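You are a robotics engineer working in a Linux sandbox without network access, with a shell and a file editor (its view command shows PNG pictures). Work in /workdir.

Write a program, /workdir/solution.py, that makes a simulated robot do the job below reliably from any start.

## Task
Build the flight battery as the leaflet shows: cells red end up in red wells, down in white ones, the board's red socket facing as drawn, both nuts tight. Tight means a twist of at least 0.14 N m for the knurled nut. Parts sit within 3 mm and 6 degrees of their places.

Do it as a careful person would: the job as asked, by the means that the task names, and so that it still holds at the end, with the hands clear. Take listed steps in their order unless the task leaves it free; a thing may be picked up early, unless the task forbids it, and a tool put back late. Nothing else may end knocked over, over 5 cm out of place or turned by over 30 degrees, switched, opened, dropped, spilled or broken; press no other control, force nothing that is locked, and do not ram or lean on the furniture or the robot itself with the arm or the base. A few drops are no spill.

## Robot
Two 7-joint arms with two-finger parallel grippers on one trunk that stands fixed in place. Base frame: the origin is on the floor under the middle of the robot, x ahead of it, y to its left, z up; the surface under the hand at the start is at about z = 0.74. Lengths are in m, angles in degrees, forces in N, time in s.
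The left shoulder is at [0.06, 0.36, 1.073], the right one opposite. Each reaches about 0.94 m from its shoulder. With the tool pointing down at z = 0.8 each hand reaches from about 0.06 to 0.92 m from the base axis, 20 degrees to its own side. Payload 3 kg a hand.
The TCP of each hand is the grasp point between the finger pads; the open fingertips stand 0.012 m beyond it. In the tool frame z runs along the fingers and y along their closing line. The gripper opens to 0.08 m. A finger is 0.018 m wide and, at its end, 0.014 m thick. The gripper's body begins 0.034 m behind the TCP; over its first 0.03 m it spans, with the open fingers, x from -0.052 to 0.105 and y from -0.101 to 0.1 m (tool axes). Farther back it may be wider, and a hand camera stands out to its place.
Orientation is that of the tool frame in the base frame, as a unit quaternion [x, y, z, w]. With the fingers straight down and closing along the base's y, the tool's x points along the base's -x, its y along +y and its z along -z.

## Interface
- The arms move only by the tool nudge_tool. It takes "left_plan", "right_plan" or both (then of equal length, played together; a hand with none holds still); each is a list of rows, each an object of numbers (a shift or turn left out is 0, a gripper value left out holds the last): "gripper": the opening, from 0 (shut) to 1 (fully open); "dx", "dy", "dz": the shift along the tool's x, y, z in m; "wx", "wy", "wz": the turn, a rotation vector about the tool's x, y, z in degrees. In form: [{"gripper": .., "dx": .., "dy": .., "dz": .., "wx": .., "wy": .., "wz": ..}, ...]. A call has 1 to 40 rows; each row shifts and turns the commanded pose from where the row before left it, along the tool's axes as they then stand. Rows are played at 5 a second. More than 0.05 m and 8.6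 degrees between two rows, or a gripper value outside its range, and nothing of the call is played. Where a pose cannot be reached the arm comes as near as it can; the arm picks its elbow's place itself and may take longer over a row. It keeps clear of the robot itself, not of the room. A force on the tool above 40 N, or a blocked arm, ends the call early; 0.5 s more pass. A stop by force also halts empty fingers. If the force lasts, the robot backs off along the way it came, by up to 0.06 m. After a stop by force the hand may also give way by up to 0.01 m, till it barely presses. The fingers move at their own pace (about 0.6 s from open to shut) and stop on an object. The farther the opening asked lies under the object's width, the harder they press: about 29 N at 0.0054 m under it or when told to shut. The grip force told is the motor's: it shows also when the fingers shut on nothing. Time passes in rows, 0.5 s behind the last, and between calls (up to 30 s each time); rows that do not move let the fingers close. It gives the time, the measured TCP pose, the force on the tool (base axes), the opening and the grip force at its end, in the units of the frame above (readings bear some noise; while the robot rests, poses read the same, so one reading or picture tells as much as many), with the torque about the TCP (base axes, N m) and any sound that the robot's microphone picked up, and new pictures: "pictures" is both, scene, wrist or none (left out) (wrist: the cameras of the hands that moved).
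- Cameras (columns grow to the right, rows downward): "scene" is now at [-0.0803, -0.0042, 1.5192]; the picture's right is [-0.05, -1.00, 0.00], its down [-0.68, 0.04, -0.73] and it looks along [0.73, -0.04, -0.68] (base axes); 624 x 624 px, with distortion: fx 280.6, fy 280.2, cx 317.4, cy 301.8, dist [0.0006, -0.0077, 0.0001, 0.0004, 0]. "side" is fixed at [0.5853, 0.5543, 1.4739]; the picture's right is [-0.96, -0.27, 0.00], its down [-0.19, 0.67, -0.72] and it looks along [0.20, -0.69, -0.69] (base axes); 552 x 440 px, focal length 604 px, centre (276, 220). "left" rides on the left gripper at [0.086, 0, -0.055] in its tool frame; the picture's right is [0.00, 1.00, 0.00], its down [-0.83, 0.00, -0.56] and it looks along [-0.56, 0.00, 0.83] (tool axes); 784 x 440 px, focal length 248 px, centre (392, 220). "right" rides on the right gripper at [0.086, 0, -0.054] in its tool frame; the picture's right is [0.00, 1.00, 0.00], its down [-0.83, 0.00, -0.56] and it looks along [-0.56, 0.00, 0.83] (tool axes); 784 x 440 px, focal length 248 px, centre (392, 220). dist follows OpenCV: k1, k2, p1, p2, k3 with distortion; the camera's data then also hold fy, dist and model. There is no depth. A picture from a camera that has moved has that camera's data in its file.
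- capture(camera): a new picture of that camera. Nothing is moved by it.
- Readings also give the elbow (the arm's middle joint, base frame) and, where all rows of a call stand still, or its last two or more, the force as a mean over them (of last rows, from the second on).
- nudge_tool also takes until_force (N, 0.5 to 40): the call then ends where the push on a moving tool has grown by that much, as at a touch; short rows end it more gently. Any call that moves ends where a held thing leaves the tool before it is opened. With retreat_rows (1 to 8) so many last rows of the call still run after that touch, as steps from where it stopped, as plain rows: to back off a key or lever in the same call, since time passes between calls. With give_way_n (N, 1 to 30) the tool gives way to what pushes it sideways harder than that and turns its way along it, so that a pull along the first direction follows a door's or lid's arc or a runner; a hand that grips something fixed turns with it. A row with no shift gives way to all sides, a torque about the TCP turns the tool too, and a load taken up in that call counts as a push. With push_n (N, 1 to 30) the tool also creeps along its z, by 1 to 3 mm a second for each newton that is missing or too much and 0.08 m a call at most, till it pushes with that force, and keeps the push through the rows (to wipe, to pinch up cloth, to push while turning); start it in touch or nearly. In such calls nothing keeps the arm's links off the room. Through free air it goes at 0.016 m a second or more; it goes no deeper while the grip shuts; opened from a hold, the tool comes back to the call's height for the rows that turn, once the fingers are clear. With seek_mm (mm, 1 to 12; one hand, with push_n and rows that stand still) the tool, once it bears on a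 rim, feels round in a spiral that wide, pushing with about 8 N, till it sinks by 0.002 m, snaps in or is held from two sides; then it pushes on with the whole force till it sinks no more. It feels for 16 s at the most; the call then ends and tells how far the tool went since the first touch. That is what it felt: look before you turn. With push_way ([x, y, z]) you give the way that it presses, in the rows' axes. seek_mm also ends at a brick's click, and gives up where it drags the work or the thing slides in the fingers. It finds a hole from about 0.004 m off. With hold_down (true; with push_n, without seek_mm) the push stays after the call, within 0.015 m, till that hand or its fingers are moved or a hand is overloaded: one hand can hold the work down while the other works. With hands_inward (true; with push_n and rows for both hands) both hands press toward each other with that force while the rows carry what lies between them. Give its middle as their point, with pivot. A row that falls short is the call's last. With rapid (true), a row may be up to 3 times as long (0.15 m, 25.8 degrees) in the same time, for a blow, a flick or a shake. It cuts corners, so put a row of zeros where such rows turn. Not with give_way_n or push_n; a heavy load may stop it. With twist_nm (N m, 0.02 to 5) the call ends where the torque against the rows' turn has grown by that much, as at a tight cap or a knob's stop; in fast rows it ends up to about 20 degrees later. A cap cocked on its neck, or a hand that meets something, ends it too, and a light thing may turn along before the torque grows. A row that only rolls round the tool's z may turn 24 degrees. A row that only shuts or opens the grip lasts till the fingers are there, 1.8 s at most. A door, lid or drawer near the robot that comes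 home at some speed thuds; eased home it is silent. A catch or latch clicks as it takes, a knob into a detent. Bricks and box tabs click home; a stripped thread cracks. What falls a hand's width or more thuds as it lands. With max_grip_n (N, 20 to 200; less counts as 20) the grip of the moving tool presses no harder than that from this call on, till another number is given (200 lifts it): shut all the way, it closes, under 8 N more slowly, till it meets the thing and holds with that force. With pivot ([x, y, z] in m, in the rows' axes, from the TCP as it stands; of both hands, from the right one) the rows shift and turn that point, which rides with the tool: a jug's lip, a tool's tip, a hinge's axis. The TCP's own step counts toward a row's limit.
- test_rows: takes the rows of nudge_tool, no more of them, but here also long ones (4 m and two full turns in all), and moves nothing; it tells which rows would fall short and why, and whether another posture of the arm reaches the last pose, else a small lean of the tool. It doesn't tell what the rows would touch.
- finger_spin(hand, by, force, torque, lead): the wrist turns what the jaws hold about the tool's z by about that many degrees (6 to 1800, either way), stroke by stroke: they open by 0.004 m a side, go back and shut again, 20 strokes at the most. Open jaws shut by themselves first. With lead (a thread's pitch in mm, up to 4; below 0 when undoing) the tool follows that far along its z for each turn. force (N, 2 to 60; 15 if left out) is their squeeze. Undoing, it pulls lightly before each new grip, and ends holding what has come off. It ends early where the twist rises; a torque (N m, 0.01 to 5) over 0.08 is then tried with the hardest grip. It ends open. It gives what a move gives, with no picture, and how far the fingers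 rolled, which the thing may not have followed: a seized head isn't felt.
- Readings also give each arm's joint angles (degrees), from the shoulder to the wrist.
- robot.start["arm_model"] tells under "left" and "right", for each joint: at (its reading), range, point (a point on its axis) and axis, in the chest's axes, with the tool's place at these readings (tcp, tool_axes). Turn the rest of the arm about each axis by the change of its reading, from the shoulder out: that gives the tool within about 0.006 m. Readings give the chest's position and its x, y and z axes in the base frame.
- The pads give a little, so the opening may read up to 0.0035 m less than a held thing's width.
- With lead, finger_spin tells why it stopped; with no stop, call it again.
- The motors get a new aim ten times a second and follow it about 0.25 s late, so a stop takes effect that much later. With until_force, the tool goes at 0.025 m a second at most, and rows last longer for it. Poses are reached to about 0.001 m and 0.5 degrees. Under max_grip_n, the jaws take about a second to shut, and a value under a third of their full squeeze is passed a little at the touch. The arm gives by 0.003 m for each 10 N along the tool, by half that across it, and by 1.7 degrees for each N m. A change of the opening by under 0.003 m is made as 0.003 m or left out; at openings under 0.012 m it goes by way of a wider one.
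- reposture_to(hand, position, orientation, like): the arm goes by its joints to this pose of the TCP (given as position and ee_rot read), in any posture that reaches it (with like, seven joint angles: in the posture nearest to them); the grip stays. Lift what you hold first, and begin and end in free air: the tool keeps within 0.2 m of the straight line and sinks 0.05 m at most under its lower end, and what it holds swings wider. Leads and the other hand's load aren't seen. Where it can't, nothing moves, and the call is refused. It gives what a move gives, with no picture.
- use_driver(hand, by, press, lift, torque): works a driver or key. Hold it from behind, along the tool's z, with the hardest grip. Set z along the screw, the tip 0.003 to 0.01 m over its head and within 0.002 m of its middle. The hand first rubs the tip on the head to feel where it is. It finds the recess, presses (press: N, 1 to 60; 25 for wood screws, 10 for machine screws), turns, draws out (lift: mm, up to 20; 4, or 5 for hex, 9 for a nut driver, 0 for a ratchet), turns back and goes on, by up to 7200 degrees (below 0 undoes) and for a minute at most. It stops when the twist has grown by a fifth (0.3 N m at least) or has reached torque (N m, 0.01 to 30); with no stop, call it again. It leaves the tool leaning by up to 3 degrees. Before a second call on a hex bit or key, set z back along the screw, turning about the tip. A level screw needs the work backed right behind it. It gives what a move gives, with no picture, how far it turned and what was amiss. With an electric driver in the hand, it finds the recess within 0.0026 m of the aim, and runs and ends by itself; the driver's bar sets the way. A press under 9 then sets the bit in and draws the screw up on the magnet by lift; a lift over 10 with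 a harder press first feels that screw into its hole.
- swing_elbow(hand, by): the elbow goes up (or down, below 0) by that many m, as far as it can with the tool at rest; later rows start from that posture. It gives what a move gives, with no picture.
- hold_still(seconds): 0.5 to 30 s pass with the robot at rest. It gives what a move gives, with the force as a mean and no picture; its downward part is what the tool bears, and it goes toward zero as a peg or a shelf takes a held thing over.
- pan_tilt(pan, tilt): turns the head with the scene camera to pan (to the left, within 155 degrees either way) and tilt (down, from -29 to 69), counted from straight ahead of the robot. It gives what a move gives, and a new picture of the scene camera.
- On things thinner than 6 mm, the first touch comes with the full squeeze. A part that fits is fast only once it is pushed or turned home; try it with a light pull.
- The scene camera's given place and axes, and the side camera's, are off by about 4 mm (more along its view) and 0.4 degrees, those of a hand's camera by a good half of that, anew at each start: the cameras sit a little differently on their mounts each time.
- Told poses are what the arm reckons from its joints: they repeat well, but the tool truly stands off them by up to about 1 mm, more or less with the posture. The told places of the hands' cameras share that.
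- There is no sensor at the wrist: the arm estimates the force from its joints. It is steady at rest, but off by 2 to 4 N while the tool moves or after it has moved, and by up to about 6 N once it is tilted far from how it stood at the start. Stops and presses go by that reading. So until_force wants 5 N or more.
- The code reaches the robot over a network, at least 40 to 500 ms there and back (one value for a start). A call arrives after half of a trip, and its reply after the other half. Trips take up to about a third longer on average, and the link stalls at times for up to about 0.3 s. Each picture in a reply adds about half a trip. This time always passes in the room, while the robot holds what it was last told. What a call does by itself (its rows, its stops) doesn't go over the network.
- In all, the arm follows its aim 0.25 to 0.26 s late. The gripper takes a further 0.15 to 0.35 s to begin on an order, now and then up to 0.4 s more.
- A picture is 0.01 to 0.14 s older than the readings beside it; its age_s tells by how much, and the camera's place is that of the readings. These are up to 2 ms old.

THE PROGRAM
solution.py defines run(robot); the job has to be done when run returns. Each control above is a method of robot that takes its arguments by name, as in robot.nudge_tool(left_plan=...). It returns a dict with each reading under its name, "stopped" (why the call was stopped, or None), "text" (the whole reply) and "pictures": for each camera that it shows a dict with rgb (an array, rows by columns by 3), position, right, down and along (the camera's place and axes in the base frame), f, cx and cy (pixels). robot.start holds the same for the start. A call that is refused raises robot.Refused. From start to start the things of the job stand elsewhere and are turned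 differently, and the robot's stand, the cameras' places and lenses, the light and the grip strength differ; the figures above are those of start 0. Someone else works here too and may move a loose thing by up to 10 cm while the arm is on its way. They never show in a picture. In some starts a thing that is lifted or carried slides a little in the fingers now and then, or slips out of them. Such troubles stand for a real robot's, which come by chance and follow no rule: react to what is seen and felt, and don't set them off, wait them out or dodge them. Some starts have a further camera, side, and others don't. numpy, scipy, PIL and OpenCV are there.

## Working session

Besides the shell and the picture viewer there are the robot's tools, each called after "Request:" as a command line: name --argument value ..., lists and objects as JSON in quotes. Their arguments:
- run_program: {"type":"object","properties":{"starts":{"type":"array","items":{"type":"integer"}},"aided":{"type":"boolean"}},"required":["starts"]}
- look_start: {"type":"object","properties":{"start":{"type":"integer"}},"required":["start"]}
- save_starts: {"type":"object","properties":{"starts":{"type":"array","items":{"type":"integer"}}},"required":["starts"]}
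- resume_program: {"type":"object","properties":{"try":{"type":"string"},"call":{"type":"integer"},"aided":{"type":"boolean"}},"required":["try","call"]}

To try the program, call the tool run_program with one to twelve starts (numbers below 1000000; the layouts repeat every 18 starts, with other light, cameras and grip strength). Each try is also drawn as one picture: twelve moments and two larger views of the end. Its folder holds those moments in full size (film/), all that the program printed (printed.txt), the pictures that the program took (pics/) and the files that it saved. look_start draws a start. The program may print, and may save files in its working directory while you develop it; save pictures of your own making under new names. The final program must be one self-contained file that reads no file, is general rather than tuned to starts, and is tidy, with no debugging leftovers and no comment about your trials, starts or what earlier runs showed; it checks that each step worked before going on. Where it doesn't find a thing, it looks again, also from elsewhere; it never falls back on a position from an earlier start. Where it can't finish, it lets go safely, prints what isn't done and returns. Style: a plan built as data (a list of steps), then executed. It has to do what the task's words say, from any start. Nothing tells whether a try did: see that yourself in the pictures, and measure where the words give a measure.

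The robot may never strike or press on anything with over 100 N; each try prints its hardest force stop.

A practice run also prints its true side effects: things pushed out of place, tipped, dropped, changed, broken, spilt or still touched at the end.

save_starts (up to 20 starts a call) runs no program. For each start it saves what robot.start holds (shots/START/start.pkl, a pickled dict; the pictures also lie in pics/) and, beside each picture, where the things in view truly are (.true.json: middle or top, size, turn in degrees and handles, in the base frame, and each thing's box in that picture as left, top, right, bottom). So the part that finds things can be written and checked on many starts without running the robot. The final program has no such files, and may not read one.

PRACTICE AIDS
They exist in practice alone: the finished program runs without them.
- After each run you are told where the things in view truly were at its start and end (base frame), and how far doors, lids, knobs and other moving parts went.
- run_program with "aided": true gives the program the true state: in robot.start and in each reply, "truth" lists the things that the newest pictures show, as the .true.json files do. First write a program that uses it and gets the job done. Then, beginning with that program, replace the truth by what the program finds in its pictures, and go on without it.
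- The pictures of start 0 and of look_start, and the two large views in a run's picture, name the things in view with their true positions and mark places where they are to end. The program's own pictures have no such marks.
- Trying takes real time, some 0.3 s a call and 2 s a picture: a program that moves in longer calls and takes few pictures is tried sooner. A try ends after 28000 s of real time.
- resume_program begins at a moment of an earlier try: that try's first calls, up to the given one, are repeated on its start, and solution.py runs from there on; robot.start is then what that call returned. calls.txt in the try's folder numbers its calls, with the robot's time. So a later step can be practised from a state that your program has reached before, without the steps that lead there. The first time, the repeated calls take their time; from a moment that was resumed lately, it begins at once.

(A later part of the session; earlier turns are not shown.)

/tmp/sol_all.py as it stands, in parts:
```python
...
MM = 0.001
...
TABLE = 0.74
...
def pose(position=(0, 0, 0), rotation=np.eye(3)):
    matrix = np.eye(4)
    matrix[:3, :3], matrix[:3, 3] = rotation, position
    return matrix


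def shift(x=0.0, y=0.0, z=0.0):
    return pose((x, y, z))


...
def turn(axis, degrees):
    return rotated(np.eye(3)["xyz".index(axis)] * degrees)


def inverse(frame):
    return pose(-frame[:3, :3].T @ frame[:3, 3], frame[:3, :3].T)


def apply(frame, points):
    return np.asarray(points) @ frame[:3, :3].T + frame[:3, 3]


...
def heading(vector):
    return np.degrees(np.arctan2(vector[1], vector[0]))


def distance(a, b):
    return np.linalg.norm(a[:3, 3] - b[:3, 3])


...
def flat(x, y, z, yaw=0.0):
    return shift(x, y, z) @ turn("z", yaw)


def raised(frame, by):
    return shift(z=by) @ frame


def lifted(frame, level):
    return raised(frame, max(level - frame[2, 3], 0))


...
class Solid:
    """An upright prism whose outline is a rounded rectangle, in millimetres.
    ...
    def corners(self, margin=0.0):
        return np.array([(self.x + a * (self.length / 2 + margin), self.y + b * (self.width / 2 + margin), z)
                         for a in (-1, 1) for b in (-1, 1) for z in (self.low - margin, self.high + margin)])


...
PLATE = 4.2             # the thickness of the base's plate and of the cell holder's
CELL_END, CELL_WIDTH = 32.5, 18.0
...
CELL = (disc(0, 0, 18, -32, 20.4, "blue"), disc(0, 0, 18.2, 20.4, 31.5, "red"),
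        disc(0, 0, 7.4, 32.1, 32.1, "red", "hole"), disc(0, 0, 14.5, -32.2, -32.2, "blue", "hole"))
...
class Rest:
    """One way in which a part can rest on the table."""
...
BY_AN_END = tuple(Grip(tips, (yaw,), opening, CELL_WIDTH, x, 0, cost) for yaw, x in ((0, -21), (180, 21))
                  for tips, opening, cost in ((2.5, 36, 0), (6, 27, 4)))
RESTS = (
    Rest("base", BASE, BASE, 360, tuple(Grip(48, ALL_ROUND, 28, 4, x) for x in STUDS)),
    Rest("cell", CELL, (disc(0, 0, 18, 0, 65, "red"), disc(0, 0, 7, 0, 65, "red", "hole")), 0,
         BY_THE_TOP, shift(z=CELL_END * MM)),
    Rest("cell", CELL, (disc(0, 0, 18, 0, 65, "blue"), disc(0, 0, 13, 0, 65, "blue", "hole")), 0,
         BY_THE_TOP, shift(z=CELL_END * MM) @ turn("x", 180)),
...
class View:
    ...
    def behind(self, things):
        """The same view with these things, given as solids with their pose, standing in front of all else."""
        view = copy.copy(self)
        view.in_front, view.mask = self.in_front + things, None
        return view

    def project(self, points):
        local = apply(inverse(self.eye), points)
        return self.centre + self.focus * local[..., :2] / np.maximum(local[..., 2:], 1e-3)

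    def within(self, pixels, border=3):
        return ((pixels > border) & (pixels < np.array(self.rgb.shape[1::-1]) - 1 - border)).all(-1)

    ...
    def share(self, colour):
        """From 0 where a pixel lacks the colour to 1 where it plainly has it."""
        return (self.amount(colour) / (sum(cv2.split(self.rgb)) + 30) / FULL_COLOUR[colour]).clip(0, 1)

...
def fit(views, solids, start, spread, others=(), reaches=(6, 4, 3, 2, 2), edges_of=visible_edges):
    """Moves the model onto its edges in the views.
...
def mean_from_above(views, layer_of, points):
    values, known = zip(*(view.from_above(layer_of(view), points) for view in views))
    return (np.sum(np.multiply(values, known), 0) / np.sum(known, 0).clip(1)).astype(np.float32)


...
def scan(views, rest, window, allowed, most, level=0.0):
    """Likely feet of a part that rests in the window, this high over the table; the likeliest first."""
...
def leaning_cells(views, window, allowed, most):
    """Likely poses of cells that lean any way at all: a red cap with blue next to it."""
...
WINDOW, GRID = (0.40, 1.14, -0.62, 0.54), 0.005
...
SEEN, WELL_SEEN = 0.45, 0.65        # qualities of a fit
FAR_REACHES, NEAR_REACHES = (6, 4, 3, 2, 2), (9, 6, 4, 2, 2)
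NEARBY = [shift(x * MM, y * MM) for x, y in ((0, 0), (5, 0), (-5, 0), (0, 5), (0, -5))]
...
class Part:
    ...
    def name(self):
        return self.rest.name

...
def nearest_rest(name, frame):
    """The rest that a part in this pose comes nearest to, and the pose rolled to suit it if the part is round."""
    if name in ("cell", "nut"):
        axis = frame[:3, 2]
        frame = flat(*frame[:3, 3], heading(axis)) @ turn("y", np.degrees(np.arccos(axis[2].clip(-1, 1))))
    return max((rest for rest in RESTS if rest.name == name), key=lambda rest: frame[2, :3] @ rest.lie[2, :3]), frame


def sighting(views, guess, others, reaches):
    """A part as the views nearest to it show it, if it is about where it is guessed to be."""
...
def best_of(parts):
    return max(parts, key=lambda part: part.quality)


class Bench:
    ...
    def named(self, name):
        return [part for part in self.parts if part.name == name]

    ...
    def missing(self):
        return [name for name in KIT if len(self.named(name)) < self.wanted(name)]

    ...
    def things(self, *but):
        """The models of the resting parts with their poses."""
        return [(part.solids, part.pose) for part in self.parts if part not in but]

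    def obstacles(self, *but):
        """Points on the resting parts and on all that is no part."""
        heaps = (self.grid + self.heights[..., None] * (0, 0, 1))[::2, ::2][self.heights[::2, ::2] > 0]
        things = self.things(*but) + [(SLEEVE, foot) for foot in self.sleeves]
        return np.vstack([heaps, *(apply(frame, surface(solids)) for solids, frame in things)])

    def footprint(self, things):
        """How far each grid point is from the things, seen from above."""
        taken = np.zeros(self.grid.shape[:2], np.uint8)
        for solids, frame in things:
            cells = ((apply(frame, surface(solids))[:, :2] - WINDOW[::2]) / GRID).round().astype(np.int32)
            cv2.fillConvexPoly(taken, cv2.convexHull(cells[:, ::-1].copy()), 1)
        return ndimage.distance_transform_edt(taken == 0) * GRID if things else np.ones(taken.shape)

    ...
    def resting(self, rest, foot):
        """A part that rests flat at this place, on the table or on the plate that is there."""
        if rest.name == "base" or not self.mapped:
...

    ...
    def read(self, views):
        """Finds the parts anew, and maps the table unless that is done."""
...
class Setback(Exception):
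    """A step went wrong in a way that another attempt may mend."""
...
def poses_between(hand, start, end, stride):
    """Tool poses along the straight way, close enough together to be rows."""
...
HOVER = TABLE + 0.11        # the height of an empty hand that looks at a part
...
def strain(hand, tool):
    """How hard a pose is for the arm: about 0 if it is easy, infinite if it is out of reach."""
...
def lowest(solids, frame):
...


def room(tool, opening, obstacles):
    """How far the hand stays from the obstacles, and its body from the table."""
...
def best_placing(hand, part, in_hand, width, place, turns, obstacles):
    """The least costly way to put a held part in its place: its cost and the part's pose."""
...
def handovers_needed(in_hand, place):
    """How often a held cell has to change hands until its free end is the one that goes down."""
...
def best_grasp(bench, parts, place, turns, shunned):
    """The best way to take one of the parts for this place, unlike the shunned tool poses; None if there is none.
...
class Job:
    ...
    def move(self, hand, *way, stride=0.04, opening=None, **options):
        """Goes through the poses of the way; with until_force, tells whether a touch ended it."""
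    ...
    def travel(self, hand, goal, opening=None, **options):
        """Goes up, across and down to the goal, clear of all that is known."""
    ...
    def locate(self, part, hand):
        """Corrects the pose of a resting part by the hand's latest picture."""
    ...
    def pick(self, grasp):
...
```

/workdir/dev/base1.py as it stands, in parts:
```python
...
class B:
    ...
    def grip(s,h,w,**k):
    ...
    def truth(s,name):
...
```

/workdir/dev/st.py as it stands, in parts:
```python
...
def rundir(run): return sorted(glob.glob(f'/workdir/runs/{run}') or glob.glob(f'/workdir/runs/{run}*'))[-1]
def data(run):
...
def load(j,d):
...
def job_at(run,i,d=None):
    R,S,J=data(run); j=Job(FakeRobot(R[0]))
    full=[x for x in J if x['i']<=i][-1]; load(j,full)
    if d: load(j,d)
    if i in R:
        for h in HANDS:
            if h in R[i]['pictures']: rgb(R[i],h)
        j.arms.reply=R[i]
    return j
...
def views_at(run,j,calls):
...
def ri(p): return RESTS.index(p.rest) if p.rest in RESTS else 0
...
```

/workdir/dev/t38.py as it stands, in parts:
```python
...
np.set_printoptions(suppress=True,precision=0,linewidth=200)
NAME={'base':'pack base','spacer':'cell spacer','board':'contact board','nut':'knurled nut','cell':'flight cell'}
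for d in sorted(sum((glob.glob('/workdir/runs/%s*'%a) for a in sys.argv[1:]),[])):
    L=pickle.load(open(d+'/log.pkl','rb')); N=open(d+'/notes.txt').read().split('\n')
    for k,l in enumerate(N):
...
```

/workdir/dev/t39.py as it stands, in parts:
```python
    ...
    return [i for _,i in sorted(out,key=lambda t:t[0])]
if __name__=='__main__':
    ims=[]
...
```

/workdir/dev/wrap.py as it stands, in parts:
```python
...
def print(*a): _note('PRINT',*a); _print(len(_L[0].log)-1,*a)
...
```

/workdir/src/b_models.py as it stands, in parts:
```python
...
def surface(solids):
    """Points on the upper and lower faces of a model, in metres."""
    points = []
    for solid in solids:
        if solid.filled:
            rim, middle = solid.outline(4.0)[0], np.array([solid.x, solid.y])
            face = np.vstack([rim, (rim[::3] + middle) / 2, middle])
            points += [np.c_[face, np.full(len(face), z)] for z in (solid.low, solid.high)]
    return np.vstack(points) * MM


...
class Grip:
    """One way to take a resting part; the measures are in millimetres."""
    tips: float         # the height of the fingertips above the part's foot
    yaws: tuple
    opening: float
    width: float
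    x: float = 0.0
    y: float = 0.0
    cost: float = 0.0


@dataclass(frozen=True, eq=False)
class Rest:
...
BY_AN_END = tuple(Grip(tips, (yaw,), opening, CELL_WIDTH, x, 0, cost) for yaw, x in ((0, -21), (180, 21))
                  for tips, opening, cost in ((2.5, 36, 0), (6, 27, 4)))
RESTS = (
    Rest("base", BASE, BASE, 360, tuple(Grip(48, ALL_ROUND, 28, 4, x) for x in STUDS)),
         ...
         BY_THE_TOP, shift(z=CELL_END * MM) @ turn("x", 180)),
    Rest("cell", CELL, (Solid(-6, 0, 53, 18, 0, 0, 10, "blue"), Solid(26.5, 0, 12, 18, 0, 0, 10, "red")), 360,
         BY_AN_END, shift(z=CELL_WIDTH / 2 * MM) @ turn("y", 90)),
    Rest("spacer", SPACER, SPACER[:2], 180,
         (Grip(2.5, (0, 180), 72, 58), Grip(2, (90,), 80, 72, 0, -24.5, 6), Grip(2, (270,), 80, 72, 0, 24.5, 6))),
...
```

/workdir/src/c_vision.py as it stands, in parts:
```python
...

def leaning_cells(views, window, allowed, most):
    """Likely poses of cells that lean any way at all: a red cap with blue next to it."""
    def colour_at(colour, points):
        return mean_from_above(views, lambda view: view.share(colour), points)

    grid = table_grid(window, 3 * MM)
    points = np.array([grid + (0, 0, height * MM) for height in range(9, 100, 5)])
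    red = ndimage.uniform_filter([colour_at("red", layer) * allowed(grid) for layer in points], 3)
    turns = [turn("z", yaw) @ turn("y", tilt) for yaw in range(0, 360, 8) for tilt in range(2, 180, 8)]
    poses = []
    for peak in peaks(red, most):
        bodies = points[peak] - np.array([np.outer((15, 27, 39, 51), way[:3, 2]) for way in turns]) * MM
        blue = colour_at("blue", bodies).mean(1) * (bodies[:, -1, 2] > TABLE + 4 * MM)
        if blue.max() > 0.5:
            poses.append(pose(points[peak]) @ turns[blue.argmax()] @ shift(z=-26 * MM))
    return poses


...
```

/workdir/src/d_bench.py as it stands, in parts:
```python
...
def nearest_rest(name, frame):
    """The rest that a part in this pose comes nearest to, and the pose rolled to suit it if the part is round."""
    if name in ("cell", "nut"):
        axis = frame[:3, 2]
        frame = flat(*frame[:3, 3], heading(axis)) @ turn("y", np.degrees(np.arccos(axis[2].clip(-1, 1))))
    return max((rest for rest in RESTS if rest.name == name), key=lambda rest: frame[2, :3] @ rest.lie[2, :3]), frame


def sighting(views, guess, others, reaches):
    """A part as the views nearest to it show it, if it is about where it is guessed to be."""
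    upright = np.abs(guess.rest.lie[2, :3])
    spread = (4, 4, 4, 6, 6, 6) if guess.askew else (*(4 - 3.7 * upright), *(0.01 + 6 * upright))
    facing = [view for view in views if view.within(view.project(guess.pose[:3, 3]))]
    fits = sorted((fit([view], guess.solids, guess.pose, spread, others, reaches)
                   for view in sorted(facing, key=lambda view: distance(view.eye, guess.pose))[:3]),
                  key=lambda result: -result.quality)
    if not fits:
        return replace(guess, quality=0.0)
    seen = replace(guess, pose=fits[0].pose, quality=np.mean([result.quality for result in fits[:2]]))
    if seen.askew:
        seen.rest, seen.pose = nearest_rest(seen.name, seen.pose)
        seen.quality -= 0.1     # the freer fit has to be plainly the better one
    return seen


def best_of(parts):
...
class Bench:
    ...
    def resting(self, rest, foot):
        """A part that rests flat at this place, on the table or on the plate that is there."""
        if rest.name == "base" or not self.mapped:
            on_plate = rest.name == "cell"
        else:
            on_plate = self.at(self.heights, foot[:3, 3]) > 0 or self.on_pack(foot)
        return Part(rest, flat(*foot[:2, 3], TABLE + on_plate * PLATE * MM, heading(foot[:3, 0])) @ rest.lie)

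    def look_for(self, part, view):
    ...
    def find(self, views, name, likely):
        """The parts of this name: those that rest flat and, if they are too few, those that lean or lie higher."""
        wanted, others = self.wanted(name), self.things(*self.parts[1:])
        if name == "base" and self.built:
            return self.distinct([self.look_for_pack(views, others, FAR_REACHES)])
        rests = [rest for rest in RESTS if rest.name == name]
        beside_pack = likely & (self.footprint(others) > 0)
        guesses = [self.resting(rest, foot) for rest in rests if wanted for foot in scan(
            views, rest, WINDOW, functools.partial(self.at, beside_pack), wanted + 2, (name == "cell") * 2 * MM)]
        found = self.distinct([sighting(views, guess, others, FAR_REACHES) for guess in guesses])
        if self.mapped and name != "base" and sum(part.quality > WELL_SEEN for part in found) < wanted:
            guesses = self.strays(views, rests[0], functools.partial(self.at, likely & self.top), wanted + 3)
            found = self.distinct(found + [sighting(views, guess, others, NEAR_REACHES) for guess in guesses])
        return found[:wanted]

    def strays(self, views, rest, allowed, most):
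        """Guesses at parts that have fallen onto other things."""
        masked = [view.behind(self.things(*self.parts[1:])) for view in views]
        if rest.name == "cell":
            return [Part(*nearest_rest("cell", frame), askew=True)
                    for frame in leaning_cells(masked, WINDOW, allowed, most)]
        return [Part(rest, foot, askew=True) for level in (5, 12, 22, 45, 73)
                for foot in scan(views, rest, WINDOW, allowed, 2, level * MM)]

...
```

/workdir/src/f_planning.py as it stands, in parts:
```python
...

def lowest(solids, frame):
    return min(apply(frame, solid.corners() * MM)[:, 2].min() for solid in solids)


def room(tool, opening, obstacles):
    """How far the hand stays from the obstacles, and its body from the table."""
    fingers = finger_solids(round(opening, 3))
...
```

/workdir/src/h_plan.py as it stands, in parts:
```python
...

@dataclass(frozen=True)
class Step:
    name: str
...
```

View /workdir/view/a.png

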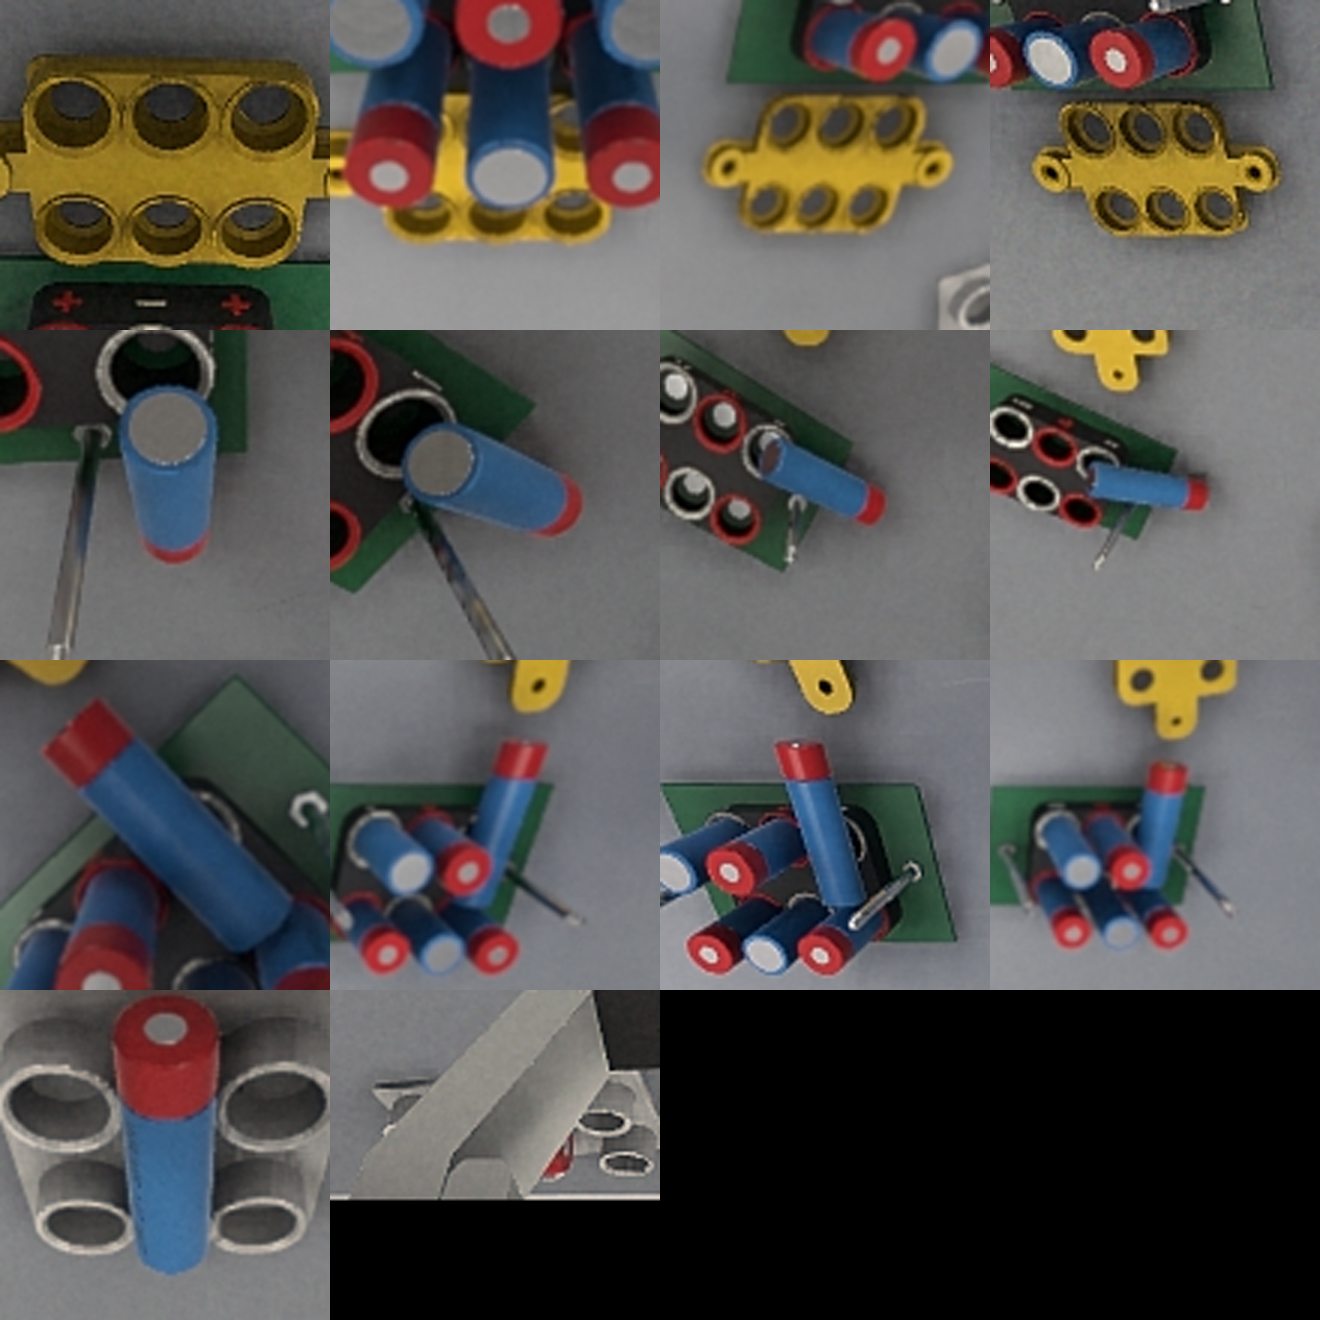

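```bash
cd /workdir/dev && cat > t40.py <<'E'
"""re-read the surveys after setbacks; compare with truth.  t40.py RUNPREFIX[:call] ..."""
from st import *
import time
NAME={'base':'pack base','spacer':'cell spacer','board':'contact board','nut':'knurled nut','cell':'flight cell'}
def surveys(run):
    N=open(rundir(run)+'/notes.txt').read().split('\n'); out=[]; last=None
    for l in N:
        if ' PRINT ' in l: last=(int(l.split()[0]),l.split(':')[-1])
        if ' survey ' in l and last: out.append((last[0],int(l.split()[0]),last[1])); last=None
    return out
def reread(run,a,b):
    R,S,J=data(run); prev=[s for s in S if s['i']<=a]; full=[x for x in J if x['i']<=a][-1]
    j=job_at(run,a,prev[-1] if prev and prev[-1]['i']>=full['i'] else None)
    calls=[i for i in range(a+1,b+1) if i in R and len(R[i]['pictures'])==2]
    V=views_at(run,j,calls[:3]); j.bench.read(V)
    if j.bench.missing() and calls[3:]: V=views_at(run,j,calls); j.bench.read(V)
    T={(t['name'],tuple(t['centre'])):t for i in calls for t in R[i].get('truth',[])}
    return j,V,list(T.values())
def centre(p):
    h={'base':40,'spacer':5.7,'board':8.2,'nut':6.5,'cell':0}[p.name]; return apply(p.pose,(0,0,h*MM))
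def report(j,T):
    b=j.bench; out=[]; seats=[apply(b.pack.pose,s.place[:3,3]) for s in b.built]
    for p in b.parts:
        ts=[t for t in T if t['name']==NAME[p.name]]
        t=min(ts,key=lambda t:np.linalg.norm(t['centre']-centre(p))); e=(centre(p)-t['centre'])*1000; t['hit']=1
        tilt=np.degrees(np.arccos(p.pose[2,2].clip(-1,1)))
        if np.linalg.norm(e)>7 or abs(tilt-t['tilt'])>6 or p.askew or t['tilt'] not in(0,1,179,180): out.append('%s%s%d%s q%.2f e%s tilt %.0f/%d'%('BAD '*bool(np.linalg.norm(e)>7 or abs(tilt-t['tilt'])>10),p.name[:2],ri(p),'~'*p.askew,p.quality,e.round(0),tilt,t['tilt']))
    if b.missing(): out.append('MISSING %s'%b.missing())
    return ' | '.join(out)
def cases(args):
    for a in args:
        pre,_,call=a.partition(':')
        for d in sorted(glob.glob('/workdir/runs/%s%s'%(pre,'' if call else '*'))):
            run=d.split('/')[-1]
            for s in surveys(run):
                if (str(s[0])==call if call else 'slipped' in s[2]): yield run,s
if __name__=='__main__':
    for run,(a,b,why) in cases(sys.argv[1:]):
        t=time.time(); j,V,T=reread(run,a,b); print(run,a,len(V),'%.0fs'%(time.time()-t),report(j,T),flush=True)
E
timeout 570 python3 t40.py 026
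```

```text
Traceback (most recent call last):
  File "/workdir/dev/t40.py", line 39, in <module>
    t=time.time(); j,V,T=reread(run,a,b); print(run,a,len(V),'%.0fs'%(time.time()-t),report(j,T),flush=True)
                                                                                     ~~~~~~^^^^^
  File "/workdir/dev/t40.py", line 25, in report
    t=min(ts,key=lambda t:np.linalg.norm(t['centre']-centre(p))); e=(centre(p)-t['centre'])*1000; t['hit']=1
ValueError: min() iterable argument is empty
```

```bash
cd /workdir/dev && python3 - <<'E'
import pickle
L=pickle.load(open('../runs/026_start72/log.pkl','rb'))
print([ (i,len(e.get('truth',[])),list(e['pictures'])) for i,e in enumerate(L[:30])])
import glob; print(len(glob.glob('../runs/026_start72/pics/*')), sorted(glob.glob('../runs/026_start72/pics/*'))[:8])
E
cat data.py
```

```text
[(0, 0, ['scene', 'right', 'left', 'side']), (1, 0, ['right', 'left']), (2, 0, ['right', 'left']), (3, 0, ['right', 'left']), (4, 0, []), (5, 0, []), (6, 0, []), (7, 0, ['left']), (8, 0, []), (9, 0, []), (10, 0, []), (11, 0, []), (12, 0, []), (13, 0, []), (14, 0, []), (15, 0, []), (16, 0, ['right', 'left']), (17, 0, ['right', 'left']), (18, 0, ['right', 'left']), (19, 0, []), (20, 0, []), (21, 0, []), (22, 0, ['left']), (23, 0, []), (24, 0, []), (25, 0, []), (26, 0, []), (27, 0, []), (28, 0, []), (29, 0, [])]
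226 ['../runs/026_start72/pics/000_left.json', '../runs/026_start72/pics/000_left.png', '../runs/026_start72/pics/000_right.json', '../runs/026_start72/pics/000_right.png', '../runs/026_start72/pics/000_scene.json', '../runs/026_start72/pics/000_scene.png', '../runs/026_start72/pics/000_side.json', '../runs/026_start72/pics/000_side.png']
import pickle, glob, numpy as np, json
from PIL import Image
def replies(run):
    """replies of a run that have pictures, with rgb attached"""
    d=sorted(glob.glob(f'/workdir/runs/{run}*'))[-1]
    L=pickle.load(open(d+'/log.pkl','rb'))
    files={}
    for f in sorted(glob.glob(d+'/pics/*.json')):
        if 'true' in f: continue
        j=json.load(open(f)); cam=f[:-5].split('_')[-1]
        files.setdefault(cam,[]).append((np.array(j['position']),j.get('age_s'),f[:-5]+'.png'))
    out=[]
    for i,e in enumerate(L):
        for cam,c in e['pictures'].items():
            for k,(p,age,f) in enumerate(files.get(cam,[])):
                if np.abs(p-c['position']).max()<2e-4:
                    c['file']=f; files[cam]=files[cam][k+1:]; break
        e['i']=i
        if e['pictures']: out.append(e)
    return out
def rgb(e,cam):
    c=e['pictures'][cam]
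    if 'rgb' not in c: c['rgb']=np.array(Image.open(c['file']).convert('RGB'))
    return c
def start(s): return pickle.load(open(f'/workdir/shots/{s}/start.pkl','rb'))
```

```bash
cd /workdir/dev && python3 - <<'E'
s=open('t40.py').read()
s=s.replace("""        t=min(ts,key""","""        if not ts:
            if p.askew or ri(p)==3: out.append('?%s%d%s q%.2f %s'%(p.name[:2],ri(p),'~'*p.askew,p.quality,(p.pose[:3,3]*1000).round()))
            continue
        t=min(ts,key""")
open('t40.py','w').write(s)
E
timeout 570 python3 t40.py 026
```

```text
026_start72 12 6 6s ?ce1~ q0.75 [659. 109. 779.] | ?ce1~ q0.75 [711.  91. 778.]
026_start72 27 6 5s 
026_start72 63 6 5s 
026_start72 102 6 5s 
026_start72 176 6 2s 
026_start73 41 12 14s ce1~ q0.72 e[ 1. -1.  3.] tilt 5/0 | MISSING ['cell']
026_start74 46 6 4s 
026_start74 117 6 2s 
026_start74 134 6 4s BAD sp4 q0.54 e[-4.  0. -0.] tilt 0/180
026_start75 88 6 4s 
026_start75 117 6 3s 
026_start75 144 6 4s ce3 q0.79 e[-2.  0.  0.] tilt 90/90
026_start75 162 6 4s ce3 q0.80 e[-1. -1. -0.] tilt 90/90
026_start75 206 6 7s sp4~ q0.74 e[-1. -0. -1.] tilt 21/22 | BAD nu6 q0.62 e[ 127. -200.    1.] tilt 0/0 | BAD nu6 q0.58 e[ 119. -252.    1.] tilt 0/0
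026_start76 37 12 12s ce1~ q0.77 e[ 0. -4. -3.] tilt 5/0 | ce1~ q0.74 e[ 1. -5. -3.] tilt 5/0 | MISSING ['cell']
026_start76 58 6 4s 
026_start76 76 6 4s 
026_start76 105 6 4s BAD ce3 q0.80 e[ 6.  2. -5.] tilt 90/83
026_start76 144 6 4s ce3 q0.87 e[ 2.  1. -4.] tilt 90/97 | BAD ce3 q0.81 e[ 7.  4. -5.] tilt 90/83
026_start76 162 6 3s ce3 q0.85 e[ 2. -0. -4.] tilt 90/97 | BAD ce3 q0.79 e[ 8.  4. -5.] tilt 90/83
026_start76 208 6 4s ce3 q0.78 e[-1. -0. -0.] tilt 90/90
026_start76 246 6 3s 
026_start77 22 6 6s BAD ce2~ q0.51 e[-13.  -8.  14.] tilt 175/180
026_start77 39 6 5s BAD ce1 q0.78 e[-7. -2.  1.] tilt 0/0
026_start77 56 6 5s ce1~ q0.77 e[-4. -0.  2.] tilt 6/0 | BAD ce3 q0.74 e[ -2.  -3. -14.] tilt 90/119 | BAD ce3~ q0.72 e[-6. -1.  3.] tilt 120/119
026_start78 22 6 5s 
026_start78 84 12 11s ce1~ q0.61 e[ 2. -2.  1.] tilt 2/0 | MISSING ['cell']
026_start78 105 12 11s MISSING ['cell']
026_start79 34 6 4s ce3 q0.78 e[-1. -0. -0.] tilt 90/90
026_start79 52 6 5s ce3 q0.80 e[-0. -1. -0.] tilt 90/90 | ce1~ q0.72 e[ 2. -3.  1.] tilt 5/0
026_start79 81 6 5s ce3 q0.80 e[-0.  0. -0.] tilt 90/90 | ce3 q0.72 e[ 0. -2. -4.] tilt 90/83
026_start79 99 6 5s ce3 q0.80 e[-0.  1. -0.] tilt 90/90 | ce3 q0.73 e[ 0. -2. -4.] tilt 90/83 | BAD ce3 q0.73 e[-1.  2. -4.] tilt 90/79
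026_start79 117 6 4s ce3 q0.78 e[-0. -0. -0.] tilt 90/90 | ce3 q0.78 e[-1. -0.  0.] tilt 90/90 | BAD ce3 q0.74 e[-1.  2. -4.] tilt 90/79 | ce3 q0.70 e[ 0. -1. -4.] tilt 90/83
026_start80 33 6 4s 
026_start80 72 6 4s 
026_start80 90 12 11s ce2~ q0.71 e[ 2.  2. -3.] tilt 178/180
026_start80 122 6 4s ce3 q0.80 e[ 0.  1. -4.] tilt 90/93
026_start81 69 12 12s ce1~ q0.75 e[-0. -1.  2.] tilt 7/0 | MISSING ['cell']
026_start81 89 6 4s 
026_start81 127 6 2s 
026_start81 145 12 10s MISSING ['spacer']
026_start82 33 6 4s 
026_start82 72 6 3s 
026_start82 100 6 4s 
026_start82 128 6 3s ce3 q0.86 e[-2. -1. -0.] tilt 90/90
026_start82 145 6 4s ce3 q0.81 e[-0.  1. -0.] tilt 90/90
026_start83 44 6 4s 
026_start83 72 6 5s BAD ce3 q0.47 e[ 24.  -7. -27.] tilt 90/0
026_start83 124 6 4s BAD ce3 q0.73 e[  3.  -3. -11.] tilt 90/69
026_start83 142 6 4s BAD ce3 q0.75 e[  3.  -3. -11.] tilt 90/69
026_start83 191 6 4s BAD ce3 q0.71 e[  3.  -2. -11.] tilt 90/68
026_start83 249 6 2s sp4 q0.89 e[ 2.  1. -1.] tilt 0/2
026_start83 266 6 2s 
```

```bash
cd /workdir/dev && cat > t41.py <<'E'
from t40 import *
C='026_start75:144 026_start76:144 026_start77:56 026_start79:117 026_start80:122 026_start82:128 026_start83:124 026_start83:72 026_start78:84'.split()
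for run,(a,b,why) in cases(C):
    j,V,T=reread(run,a,b); V=V[:6]; bn=j.bench; others=bn.things(*bn.parts[1:])
    for t in T:
        if t['name']=='flight cell' and 10<t['tilt']<175:
            c=np.array(t['centre']); ps=[p for p in bn.named('cell') if np.linalg.norm(p.pose[:3,3]-c)<0.03 and not p.askew]
            print(run,a,'true',c*1000,t['tilt'])
            for p in ps:
                near=sorted([v for v in V if v.within(v.project(c))],key=lambda v:distance(v.eye,p.pose))
                for n in (3,6):
                    f=fit(near[:n],CELL,p.pose,(0.3,4,4,6,0.01,0.01),others,FAR_REACHES)
                    g=fit(near[:n],CELL,p.pose,(6,6,6,10,10,1),others,(12,9,6,4,2,2))
                    print('   n%d single %.2f flat joint %.2f askew joint %.2f e%s tilt %.0f'%(len(near[:n]),p.quality,f.quality,g.quality,((g.pose[:3,3]-c)*1000).round(1),np.degrees(np.arccos(g.pose[2,2]))))
E
timeout 570 python3 t41.py
```

```text
026_start75 144 true [610. -85. 749.] 90
   n3 single 0.79 flat joint 0.61 askew joint 0.62 e[-1.2 -1.1 -0.3] tilt 91
   n6 single 0.79 flat joint 0.70 askew joint 0.70 e[ 0.4 -0.3 -0.8] tilt 90
026_start76 144 true [658.  -6. 758.] 83
   n3 single 0.81 flat joint 0.33 askew joint 0.69 e[ 2.7  0.3 -0.2] tilt 85
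   n6 single 0.81 flat joint 0.24 askew joint 0.63 e[2.8 0.4 0.8] tilt 85
026_start76 144 true [612.  67. 753.] 97
   n3 single 0.87 flat joint 0.48 askew joint 0.54 e[ 0.6 -0.5 -4.2] tilt 97
   n6 single 0.87 flat joint 0.45 askew joint 0.50 e[ 0.6 -0.6 -4. ] tilt 96
026_start77 56 true [718. 173. 763.] 119
   n3 single 0.74 flat joint 0.53 askew joint 0.75 e[-6.  -2.4  0.7] tilt 120
   n6 single 0.74 flat joint 0.33 askew joint 0.52 e[-5.  -2.7 -0.2] tilt 121
026_start79 117 true [549.  39. 749.] 90
   n3 single 0.78 flat joint 0.66 askew joint 0.62 e[-0.4  0.1  0.5] tilt 90
   n4 single 0.78 flat joint 0.70 askew joint 0.69 e[-0.  -0.5  0.2] tilt 90
026_start79 117 true [628.  74. 749.] 90
   n3 single 0.78 flat joint 0.72 askew joint 0.75 e[-0.7 -0.6 -1.1] tilt 91
   n6 single 0.78 flat joint 0.72 askew joint 0.72 e[-0.5 -0.6 -0.5] tilt 91
026_start79 117 true [689. 106. 753.] 83
   n3 single 0.70 flat joint 0.61 askew joint 0.72 e[-0.2 -0.8 -1.7] tilt 83
   n6 single 0.70 flat joint 0.54 askew joint 0.71 e[-0.1 -0.8 -1. ] tilt 83
026_start79 117 true [670. 185. 757.] 79
   n3 single 0.74 flat joint 0.60 askew joint 0.80 e[-0.4  0.4 -1. ] tilt 80
   n6 single 0.74 flat joint 0.42 askew joint 0.73 e[ 0.4 -0.1 -0.9] tilt 78
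026_start80 122 true [731. 261. 757.] 93
   n3 single 0.80 flat joint 0.78 askew joint 0.79 e[-0.6  0.2 -1.2] tilt 93
   n6 single 0.80 flat joint 0.65 askew joint 0.71 e[ 1.3  0.6 -3.4] tilt 92
026_start82 128 true [705. 155. 749.] 90
   n3 single 0.86 flat joint 0.81 askew joint 0.79 e[-2.4  0.2  1.7] tilt 89
   n6 single 0.86 flat joint 0.71 askew joint 0.71 e[-2.4  0.2  1.7] tilt 91
026_start83 124 true [575. 135. 760.] 69
   n3 single 0.73 flat joint 0.34 askew joint 0.71 e[ 1.2 -0.5  0. ] tilt 69
   n4 single 0.73 flat joint 0.26 askew joint 0.62 e[ 1.3 -0.5 -0.1] tilt 70
026_start83 72 true [631. 138. 795.] 173
026_start78 84 true [694.  -4. 772.] 90
```

```bash
cd /workdir && cat > dev/ed.py <<'E'
class Ed:
    def __init__(s,name):
        import glob
        s.p=glob.glob('/workdir/src/%s_*.py'%name)[0] if len(name)==1 else name; s.s=open(s.p).read()
    def __call__(s,a,b):
        assert s.s.count(a)==1,(s.s.count(a),a)
        s.s=s.s.replace(a,b); open(s.p,'w').write(s.s); return s
E
cd dev && python3 - <<'E'
from ed import Ed
e=Ed('b')
e('''    """Points on the upper and lower faces of a model, in metres."""''','''    """Points on the faces and flanks of a model, in metres."""''')
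e('''            points += [np.c_[face, np.full(len(face), z)] for z in (solid.low, solid.high)]
''','''            points += [np.c_[face, np.full(len(face), z)] for z in (solid.low, solid.high)]
            points += [np.c_[rim, np.full(len(rim), z)][::3] for z in np.arange(solid.low + 9, solid.high - 4, 9)]
''')
e('''    cost: float = 0.0

''','''    cost: float = 0.0
    makeshift: bool = False     # whether it only serves to take the part elsewhere

''')
e('''                  for tips, opening, cost in ((2.5, 36, 0), (6, 27, 4)))
''','''                  for tips, opening, cost in ((3, 36, 0), (5.5, 27, 4)))
ANYHOW = (*(Grip(5, (0, 180), 26, CELL_WIDTH, x, 0, 0, True) for x in (-30, -14, -7, 0, 7, 14, 30)),
          *(Grip(tips, (90, 270), 75, 2 * CELL_END, 0, 0, tips, True) for tips in (4, 8)))
LYING = Rest("cell", CELL, (Solid(-6, 0, 53, 18, 0, 0, 10, "blue"), Solid(26.5, 0, 12, 18, 0, 0, 10, "red")), 360,
             BY_AN_END + ANYHOW, shift(z=CELL_WIDTH / 2 * MM) @ turn("y", 90))
''')
e('''    Rest("cell", CELL, (Solid(-6, 0, 53, 18, 0, 0, 10, "blue"), Solid(26.5, 0, 12, 18, 0, 0, 10, "red")), 360,
         BY_AN_END, shift(z=CELL_WIDTH / 2 * MM) @ turn("y", 90)),
''','''    LYING,
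''')
e('''@dataclass(frozen=True)
class Grip:''','''def lowest(solids, frame):
    return min(apply(frame, solid.corners() * MM)[:, 2].min() for solid in solids)


@dataclass(frozen=True)
class Grip:''')
e=Ed('f')
e('''def lowest(solids, frame):
    return min(apply(frame, solid.corners() * MM)[:, 2].min() for solid in solids)


''','')
e=Ed('c')
e('''def leaning_cells(views, window, allowed, most):
    """Likely poses of cells that lean any way at all: a red cap with blue next to it."""
    def colour_at(colour, points):
        return mean_from_above(views, lambda view: view.share(colour), points)
''','''def leaning_cells(views, window, allowed, most, known):
    """Likely poses of cells that lean any way at all: a red cap with blue next to it, of no known thing."""
    masked = {colour: [view.behind([([s for s in solids if s.colour == colour], frame) for solids, frame in known])
                       for view in views] for colour in ("red", "blue")}

    def colour_at(colour, points):
        return mean_from_above(masked[colour], lambda view: view.share(colour), points)
''')
e=Ed('d')
e('''    return max((rest for rest in RESTS if rest.name == name), key=lambda rest: frame[2, :3] @ rest.lie[2, :3]), frame
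''','''    rest = max((rest for rest in RESTS if rest.name == name), key=lambda rest: frame[2, :3] @ rest.lie[2, :3])
    foot = frame @ inverse(rest.lie)
    return rest, frame if rest.period else foot @ turn("z", -heading(foot[:3, 0])) @ rest.lie
''')
e('''    facing = [view for view in views if view.within(view.project(guess.pose[:3, 3]))]
    fits = sorted((fit([view], guess.solids, guess.pose, spread, others, reaches)
                   for view in sorted(facing, key=lambda view: distance(view.eye, guess.pose))[:3]),
                  key=lambda result: -result.quality)
    if not fits:
        return replace(guess, quality=0.0)
    seen = replace(guess, pose=fits[0].pose, quality=np.mean([result.quality for result in fits[:2]]))
    if seen.askew:
        seen.rest, seen.pose = nearest_rest(seen.name, seen.pose)
''','''    facing = [view for view in views if view.within(view.project(guess.pose[:3, 3]))]
    nearest, start = sorted(facing, key=lambda view: distance(view.eye, guess.pose))[:3], guess.pose
    if not nearest:
        return replace(guess, quality=0.0)
    if guess.askew:
        start = fit(nearest, guess.solids, start, (6, 6, 6, 10, 10, 10), others, (12, 9, 6, 4)).pose
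    fits = sorted((fit([view], guess.solids, start, spread, others, reaches) for view in nearest),
                  key=lambda result: -result.quality)
    seen = replace(guess, pose=fits[0].pose, quality=np.mean([result.quality for result in fits[:2]]))
    if seen.askew:
        seen.rest, seen.pose = nearest_rest(seen.name, seen.pose)
        seen.pose = raised(seen.pose, max(TABLE - lowest(seen.solids, seen.pose), 0))
''')
e('''        return Part(rest, flat(*foot[:2, 3], TABLE + on_plate * PLATE * MM, heading(foot[:3, 0])) @ rest.lie)
''','''        foot = flat(*foot[:2, 3], TABLE + on_plate * PLATE * MM, heading(foot[:3, 0]))
        return Part(rest, foot @ rest.lie, askew=rest is LYING)
''')
e('''        beside_pack = likely & (self.footprint(others) > 0)
        guesses = [self.resting(rest, foot) for rest in rests if wanted for foot in scan(
            views, rest, WINDOW, functools.partial(self.at, beside_pack), wanted + 2, (name == "cell") * 2 * MM)]
''','''        taken = [(seat.solids, self.pack.pose) for seat in self.built] if name == "cell" and self.mapped else others
        allowed = functools.partial(self.at, likely & (self.footprint(taken) > 0))
        guesses = [self.resting(rest, foot) for rest in rests if wanted
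                   for foot in scan(views, rest, WINDOW, allowed, wanted + 2, (name == "cell") * 2 * MM)]
''')
e('''        masked = [view.behind(self.things(*self.parts[1:])) for view in views]
        if rest.name == "cell":
            return [Part(*nearest_rest("cell", frame), askew=True)
                    for frame in leaning_cells(masked, WINDOW, allowed, most)]
''','''        if rest.name == "cell":
            return [Part(*nearest_rest("cell", frame), askew=True)
                    for frame in leaning_cells(views, WINDOW, allowed, most, self.things())]
''')
E
timeout 570 python3 t40.py 026_start76 026_start77 026_start78 026_start79 026_start80 026_start81 026_start83
```

```text
026_start76 37 6 5s 
026_start76 58 6 4s 
026_start76 76 6 4s 
026_start76 105 6 5s ce3~ q0.75 e[ 2. -1. -0.] tilt 82/83
026_start76 144 6 4s ce3~ q0.78 e[3. 2. 0.] tilt 86/83 | ce3~ q0.75 e[-0. -2.  0.] tilt 97/97
026_start76 162 6 4s ce3~ q0.76 e[4. 1. 1.] tilt 86/83 | ce3~ q0.76 e[ 3. -0. -1.] tilt 94/97
026_start76 208 6 4s ce3~ q0.73 e[-0. -0.  2.] tilt 87/90
026_start76 246 6 2s 
026_start77 22 6 6s ce1~ q0.74 e[-1.  1. -3.] tilt 5/0 | ce2~ q0.51 e[-3. -1. -1.] tilt 178/180
026_start77 39 6 6s ce1~ q0.78 e[-3. -2.  1.] tilt 8/0
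026_start77 56 6 6s ce1~ q0.78 e[-4. -2.  3.] tilt 8/0 | BAD ce3~ q0.73 e[-6. -4.  0.] tilt 120/119
026_start78 22 6 6s 
026_start78 84 6 5s ce1~ q0.74 e[ 5. -2.  2.] tilt 5/0 | ce3~ q0.67 e[ 0. -0.  0.] tilt 93/90
026_start78 105 6 5s ce3~ q0.67 e[ 1. -3. -2.] tilt 92/90
026_start79 34 6 4s ce3~ q0.68 e[-1.  0.  1.] tilt 91/90
026_start79 52 6 5s ce1~ q0.73 e[ 2. -0.  2.] tilt 6/0 | ce3~ q0.71 e[-0. -1.  1.] tilt 92/90
026_start79 81 6 6s ce3~ q0.69 e[-1.  1.  1.] tilt 91/90 | ce3~ q0.66 e[ 1. -1. -1.] tilt 84/83
026_start79 99 6 7s ce3~ q0.71 e[-1.  1.  3.] tilt 81/79 | ce3~ q0.70 e[-1.  1.  0.] tilt 83/83 | ce3~ q0.68 e[-0.  0.  1.] tilt 91/90
026_start79 117 6 6s ce3~ q0.76 e[-1. -0.  0.] tilt 79/79 | ce3~ q0.70 e[-1. -1.  2.] tilt 94/90 | ce3~ q0.68 e[-1.  1.  1.] tilt 91/90 | ce3~ q0.65 e[ 0. -0. -1.] tilt 84/83
026_start80 33 6 4s 
026_start80 72 6 4s 
026_start80 90 6 4s 
026_start80 122 6 4s ce3~ q0.69 e[ 1.  1. -4.] tilt 93/93
026_start81 69 6 4s 
026_start81 89 6 4s 
026_start81 127 6 3s 
026_start81 145 12 13s MISSING ['spacer']
026_start83 44 6 4s 
026_start83 72 6 5s ce2~ q0.61 e[-1.  0.  2.] tilt 174/173
026_start83 124 6 4s ce3~ q0.70 e[ 0. -0.  1.] tilt 68/69
026_start83 142 6 4s ce3~ q0.71 e[ 0. -0.  0.] tilt 69/69
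026_start83 191 6 4s ce3~ q0.72 e[0. 0. 0.] tilt 70/68
026_start83 249 6 3s sp4 q0.89 e[ 2.  1. -1.] tilt 0/2
026_start83 266 6 2s 
```

```bash
cd /workdir/dev && python3 - <<'E'
from ed import Ed
e=Ed('d')
e('''        guess = part if part.askew else self.resting(part.rest, part.foot)
        seen = sighting([view], guess, others, NEAR_REACHES)
        if seen.quality < WELL_SEEN:
            seen = best_of(sighting([view], replace(guess, pose=by @ guess.pose), others, NEAR_REACHES)
                           for by in NEARBY)
''','''        guesses = [self.resting(part.rest, part.foot)] + [part] * part.askew
        seen = best_of(sighting([view], guess, others, NEAR_REACHES) for guess in guesses)
        if seen.quality < WELL_SEEN:
            seen = best_of(sighting([view], replace(guess, pose=by @ guess.pose), others, NEAR_REACHES)
                           for guess in guesses for by in NEARBY)
''')
e=Ed('f')
e('''    @property
    def in_hand(self):
        return inverse(self.tool) @ self.part.pose
''','''    @property
    def poised(self):
        """Where the hand looks at the part before it comes down on it."""
        tool = self.tool
        return pose(self.part.foot[:3, 2] * max(HOVER - tool[2, 3], 0.05)) @ tool

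    @property
    def in_hand(self):
        return inverse(self.tool) @ self.part.pose
''')
e('''            if cost < np.inf and strain(hand, lifted(grasp.tool, HOVER)) < np.inf:
                options.append((cost + abs(pitch) / 8 + grip.cost, grasp))
''','''            if cost < np.inf and max(strain(hand, lifted(grasp.tool, HOVER)), strain(hand, grasp.poised)) < np.inf:
                options.append((cost + abs(pitch) / 8 + grip.cost + MAKESHIFT * grip.makeshift, grasp))
''')
e('''                changes = handovers_needed(grasp.in_hand, place) if part.name == "cell" else 0
                cost += 50 * changes or min(best_placing(grasp.hand, part, grasp.in_hand, grasp.grip.width * MM,
                                                         place, turns, obstacles)[0], 200)
                if cost < least:
                    best, least = grasp, cost
''','''                if not grasp.grip.makeshift:
                    changes = handovers_needed(grasp.in_hand, place) if part.name == "cell" else 0
                    cost += 50 * changes or min(best_placing(grasp.hand, part, grasp.in_hand, grasp.grip.width * MM,
                                                             place, turns, obstacles)[0], MAKESHIFT)
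                if cost < least and all(room(tool, grasp.grip.opening * MM, obstacles) >= margin
                                        for tool in poses_between(grasp.hand, grasp.poised, grasp.tool, 0.008)):
                    best, least = grasp, cost
''')
e('''HOVER = TABLE + 0.11        # the height of an empty hand that looks at a part
''','''HOVER = TABLE + 0.11        # the height of an empty hand that looks at a part
MAKESHIFT = 200             # the cost of having to set a part down and take it anew
''')
e=Ed('g')
e('''        self.travel(hand, lifted(grasp.tool, max(HOVER, grasp.tool[2, 3] + 0.05)), grasp.grip.opening * MM, look=True)
        self.locate(part, hand)
        self.move(hand, lifted(grasp.tool, self.arms.tool(hand)[2, 3]))
''','''        self.travel(hand, grasp.poised, grasp.grip.opening * MM, look=True)
        self.locate(part, hand)
        self.move(hand, grasp.poised)
''')
e('''        self.pick(grasp)
        while seat.name''','''        self.pick(grasp)
        if grasp.grip.makeshift:
            raise Setback(f"the {seat.name} has to be set down and taken anew")
        while seat.name''')
E
cat > t42.py <<'E'
"""grasps of the strays"""
from t40 import *
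for run,(a,b,why) in cases(sys.argv[1:]):
    j,V,T=reread(run,a,b); bn=j.bench; seat=SEATS[min(len(bn.built),5)]
    for p in bn.parts[1:]:
        if p.askew and (p.rest is LYING or abs(p.pose[2,2])<0.99 or p.pose[2,3]>0.785):
            t=time.time(); g=best_grasp(bn,[p],bn.pack.pose@seat.place,seat.turns,[])
            print(run,a,p.name,(p.pose[:3,3]*1000).round(),'NONE' if g is None else (g.hand,g.grip.x,g.grip.tips,g.grip.width,g.yaw,g.pitch,'room %.1f'%(1000*room(g.tool,g.grip.opening*MM,bn.obstacles(p)))),'%.1fs'%(time.time()-t),flush=True)
E
timeout 570 python3 t42.py 026_start75:144 026_start76:144 026_start77:56 026_start79:117 026_start80:122 026_start82:128 026_start83:124 026_start83:72 026_start78:84
```

```text
026_start75 144 cell [608. -85. 750.] ('left', 21, 3, 18.0, 180, 8, 'room 2.9') 0.8s
026_start76 144 cell [661.  -4. 758.] ('left', 21, 5.5, 18.0, 180, 16, 'room 2.1') 0.8s
026_start76 144 cell [612.  65. 753.] ('left', 21, 3, 18.0, 180, -8, 'room 11.0') 0.7s
026_start77 56 cell [795. 337. 779.] ('left', 0.0, 46, 18.0, 240, 0, 'room 10.9') 0.3s
026_start77 56 cell [712. 169. 763.] ('left', 30, 5, 18.0, 0, -8, 'room 10.4') 0.5s
026_start79 117 cell [669. 185. 757.] ('left', -21, 3, 18.0, 0, 0, 'room 2.9') 0.3s
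026_start79 117 cell [627.  73. 751.] ('right', -21, 3, 18.0, 0, 16, 'room 12.0') 0.6s
026_start79 117 cell [548.  40. 750.] ('left', -21, 3, 18.0, 0, 0, 'room 29.8') 0.6s
026_start79 117 cell [689. 106. 752.] ('right', -21, 5.5, 18.0, 0, 8, 'room 3.8') 0.5s
026_start80 122 cell [732. 262. 753.] ('left', -7, 5, 18.0, 180, -16, 'room -1.3') 0.6s
026_start82 128 cell [704. 155. 750.] ('left', 21, 5.5, 18.0, 180, 8, 'room 6.2') 0.8s
026_start83 124 cell [575. 135. 761.] ('left', 14, 5, 18.0, 180, -8, 'room -2.6') 1.3s
026_start83 72 cell [630. 138. 797.] ('left', 0.0, 46, 18.0, 345, 0, 'room 4.3') 0.8s
026_start78 84 cell [694.  -4. 772.] ('left', 21, 3, 18.0, 180, -16, 'room 11.3') 0.7s
```

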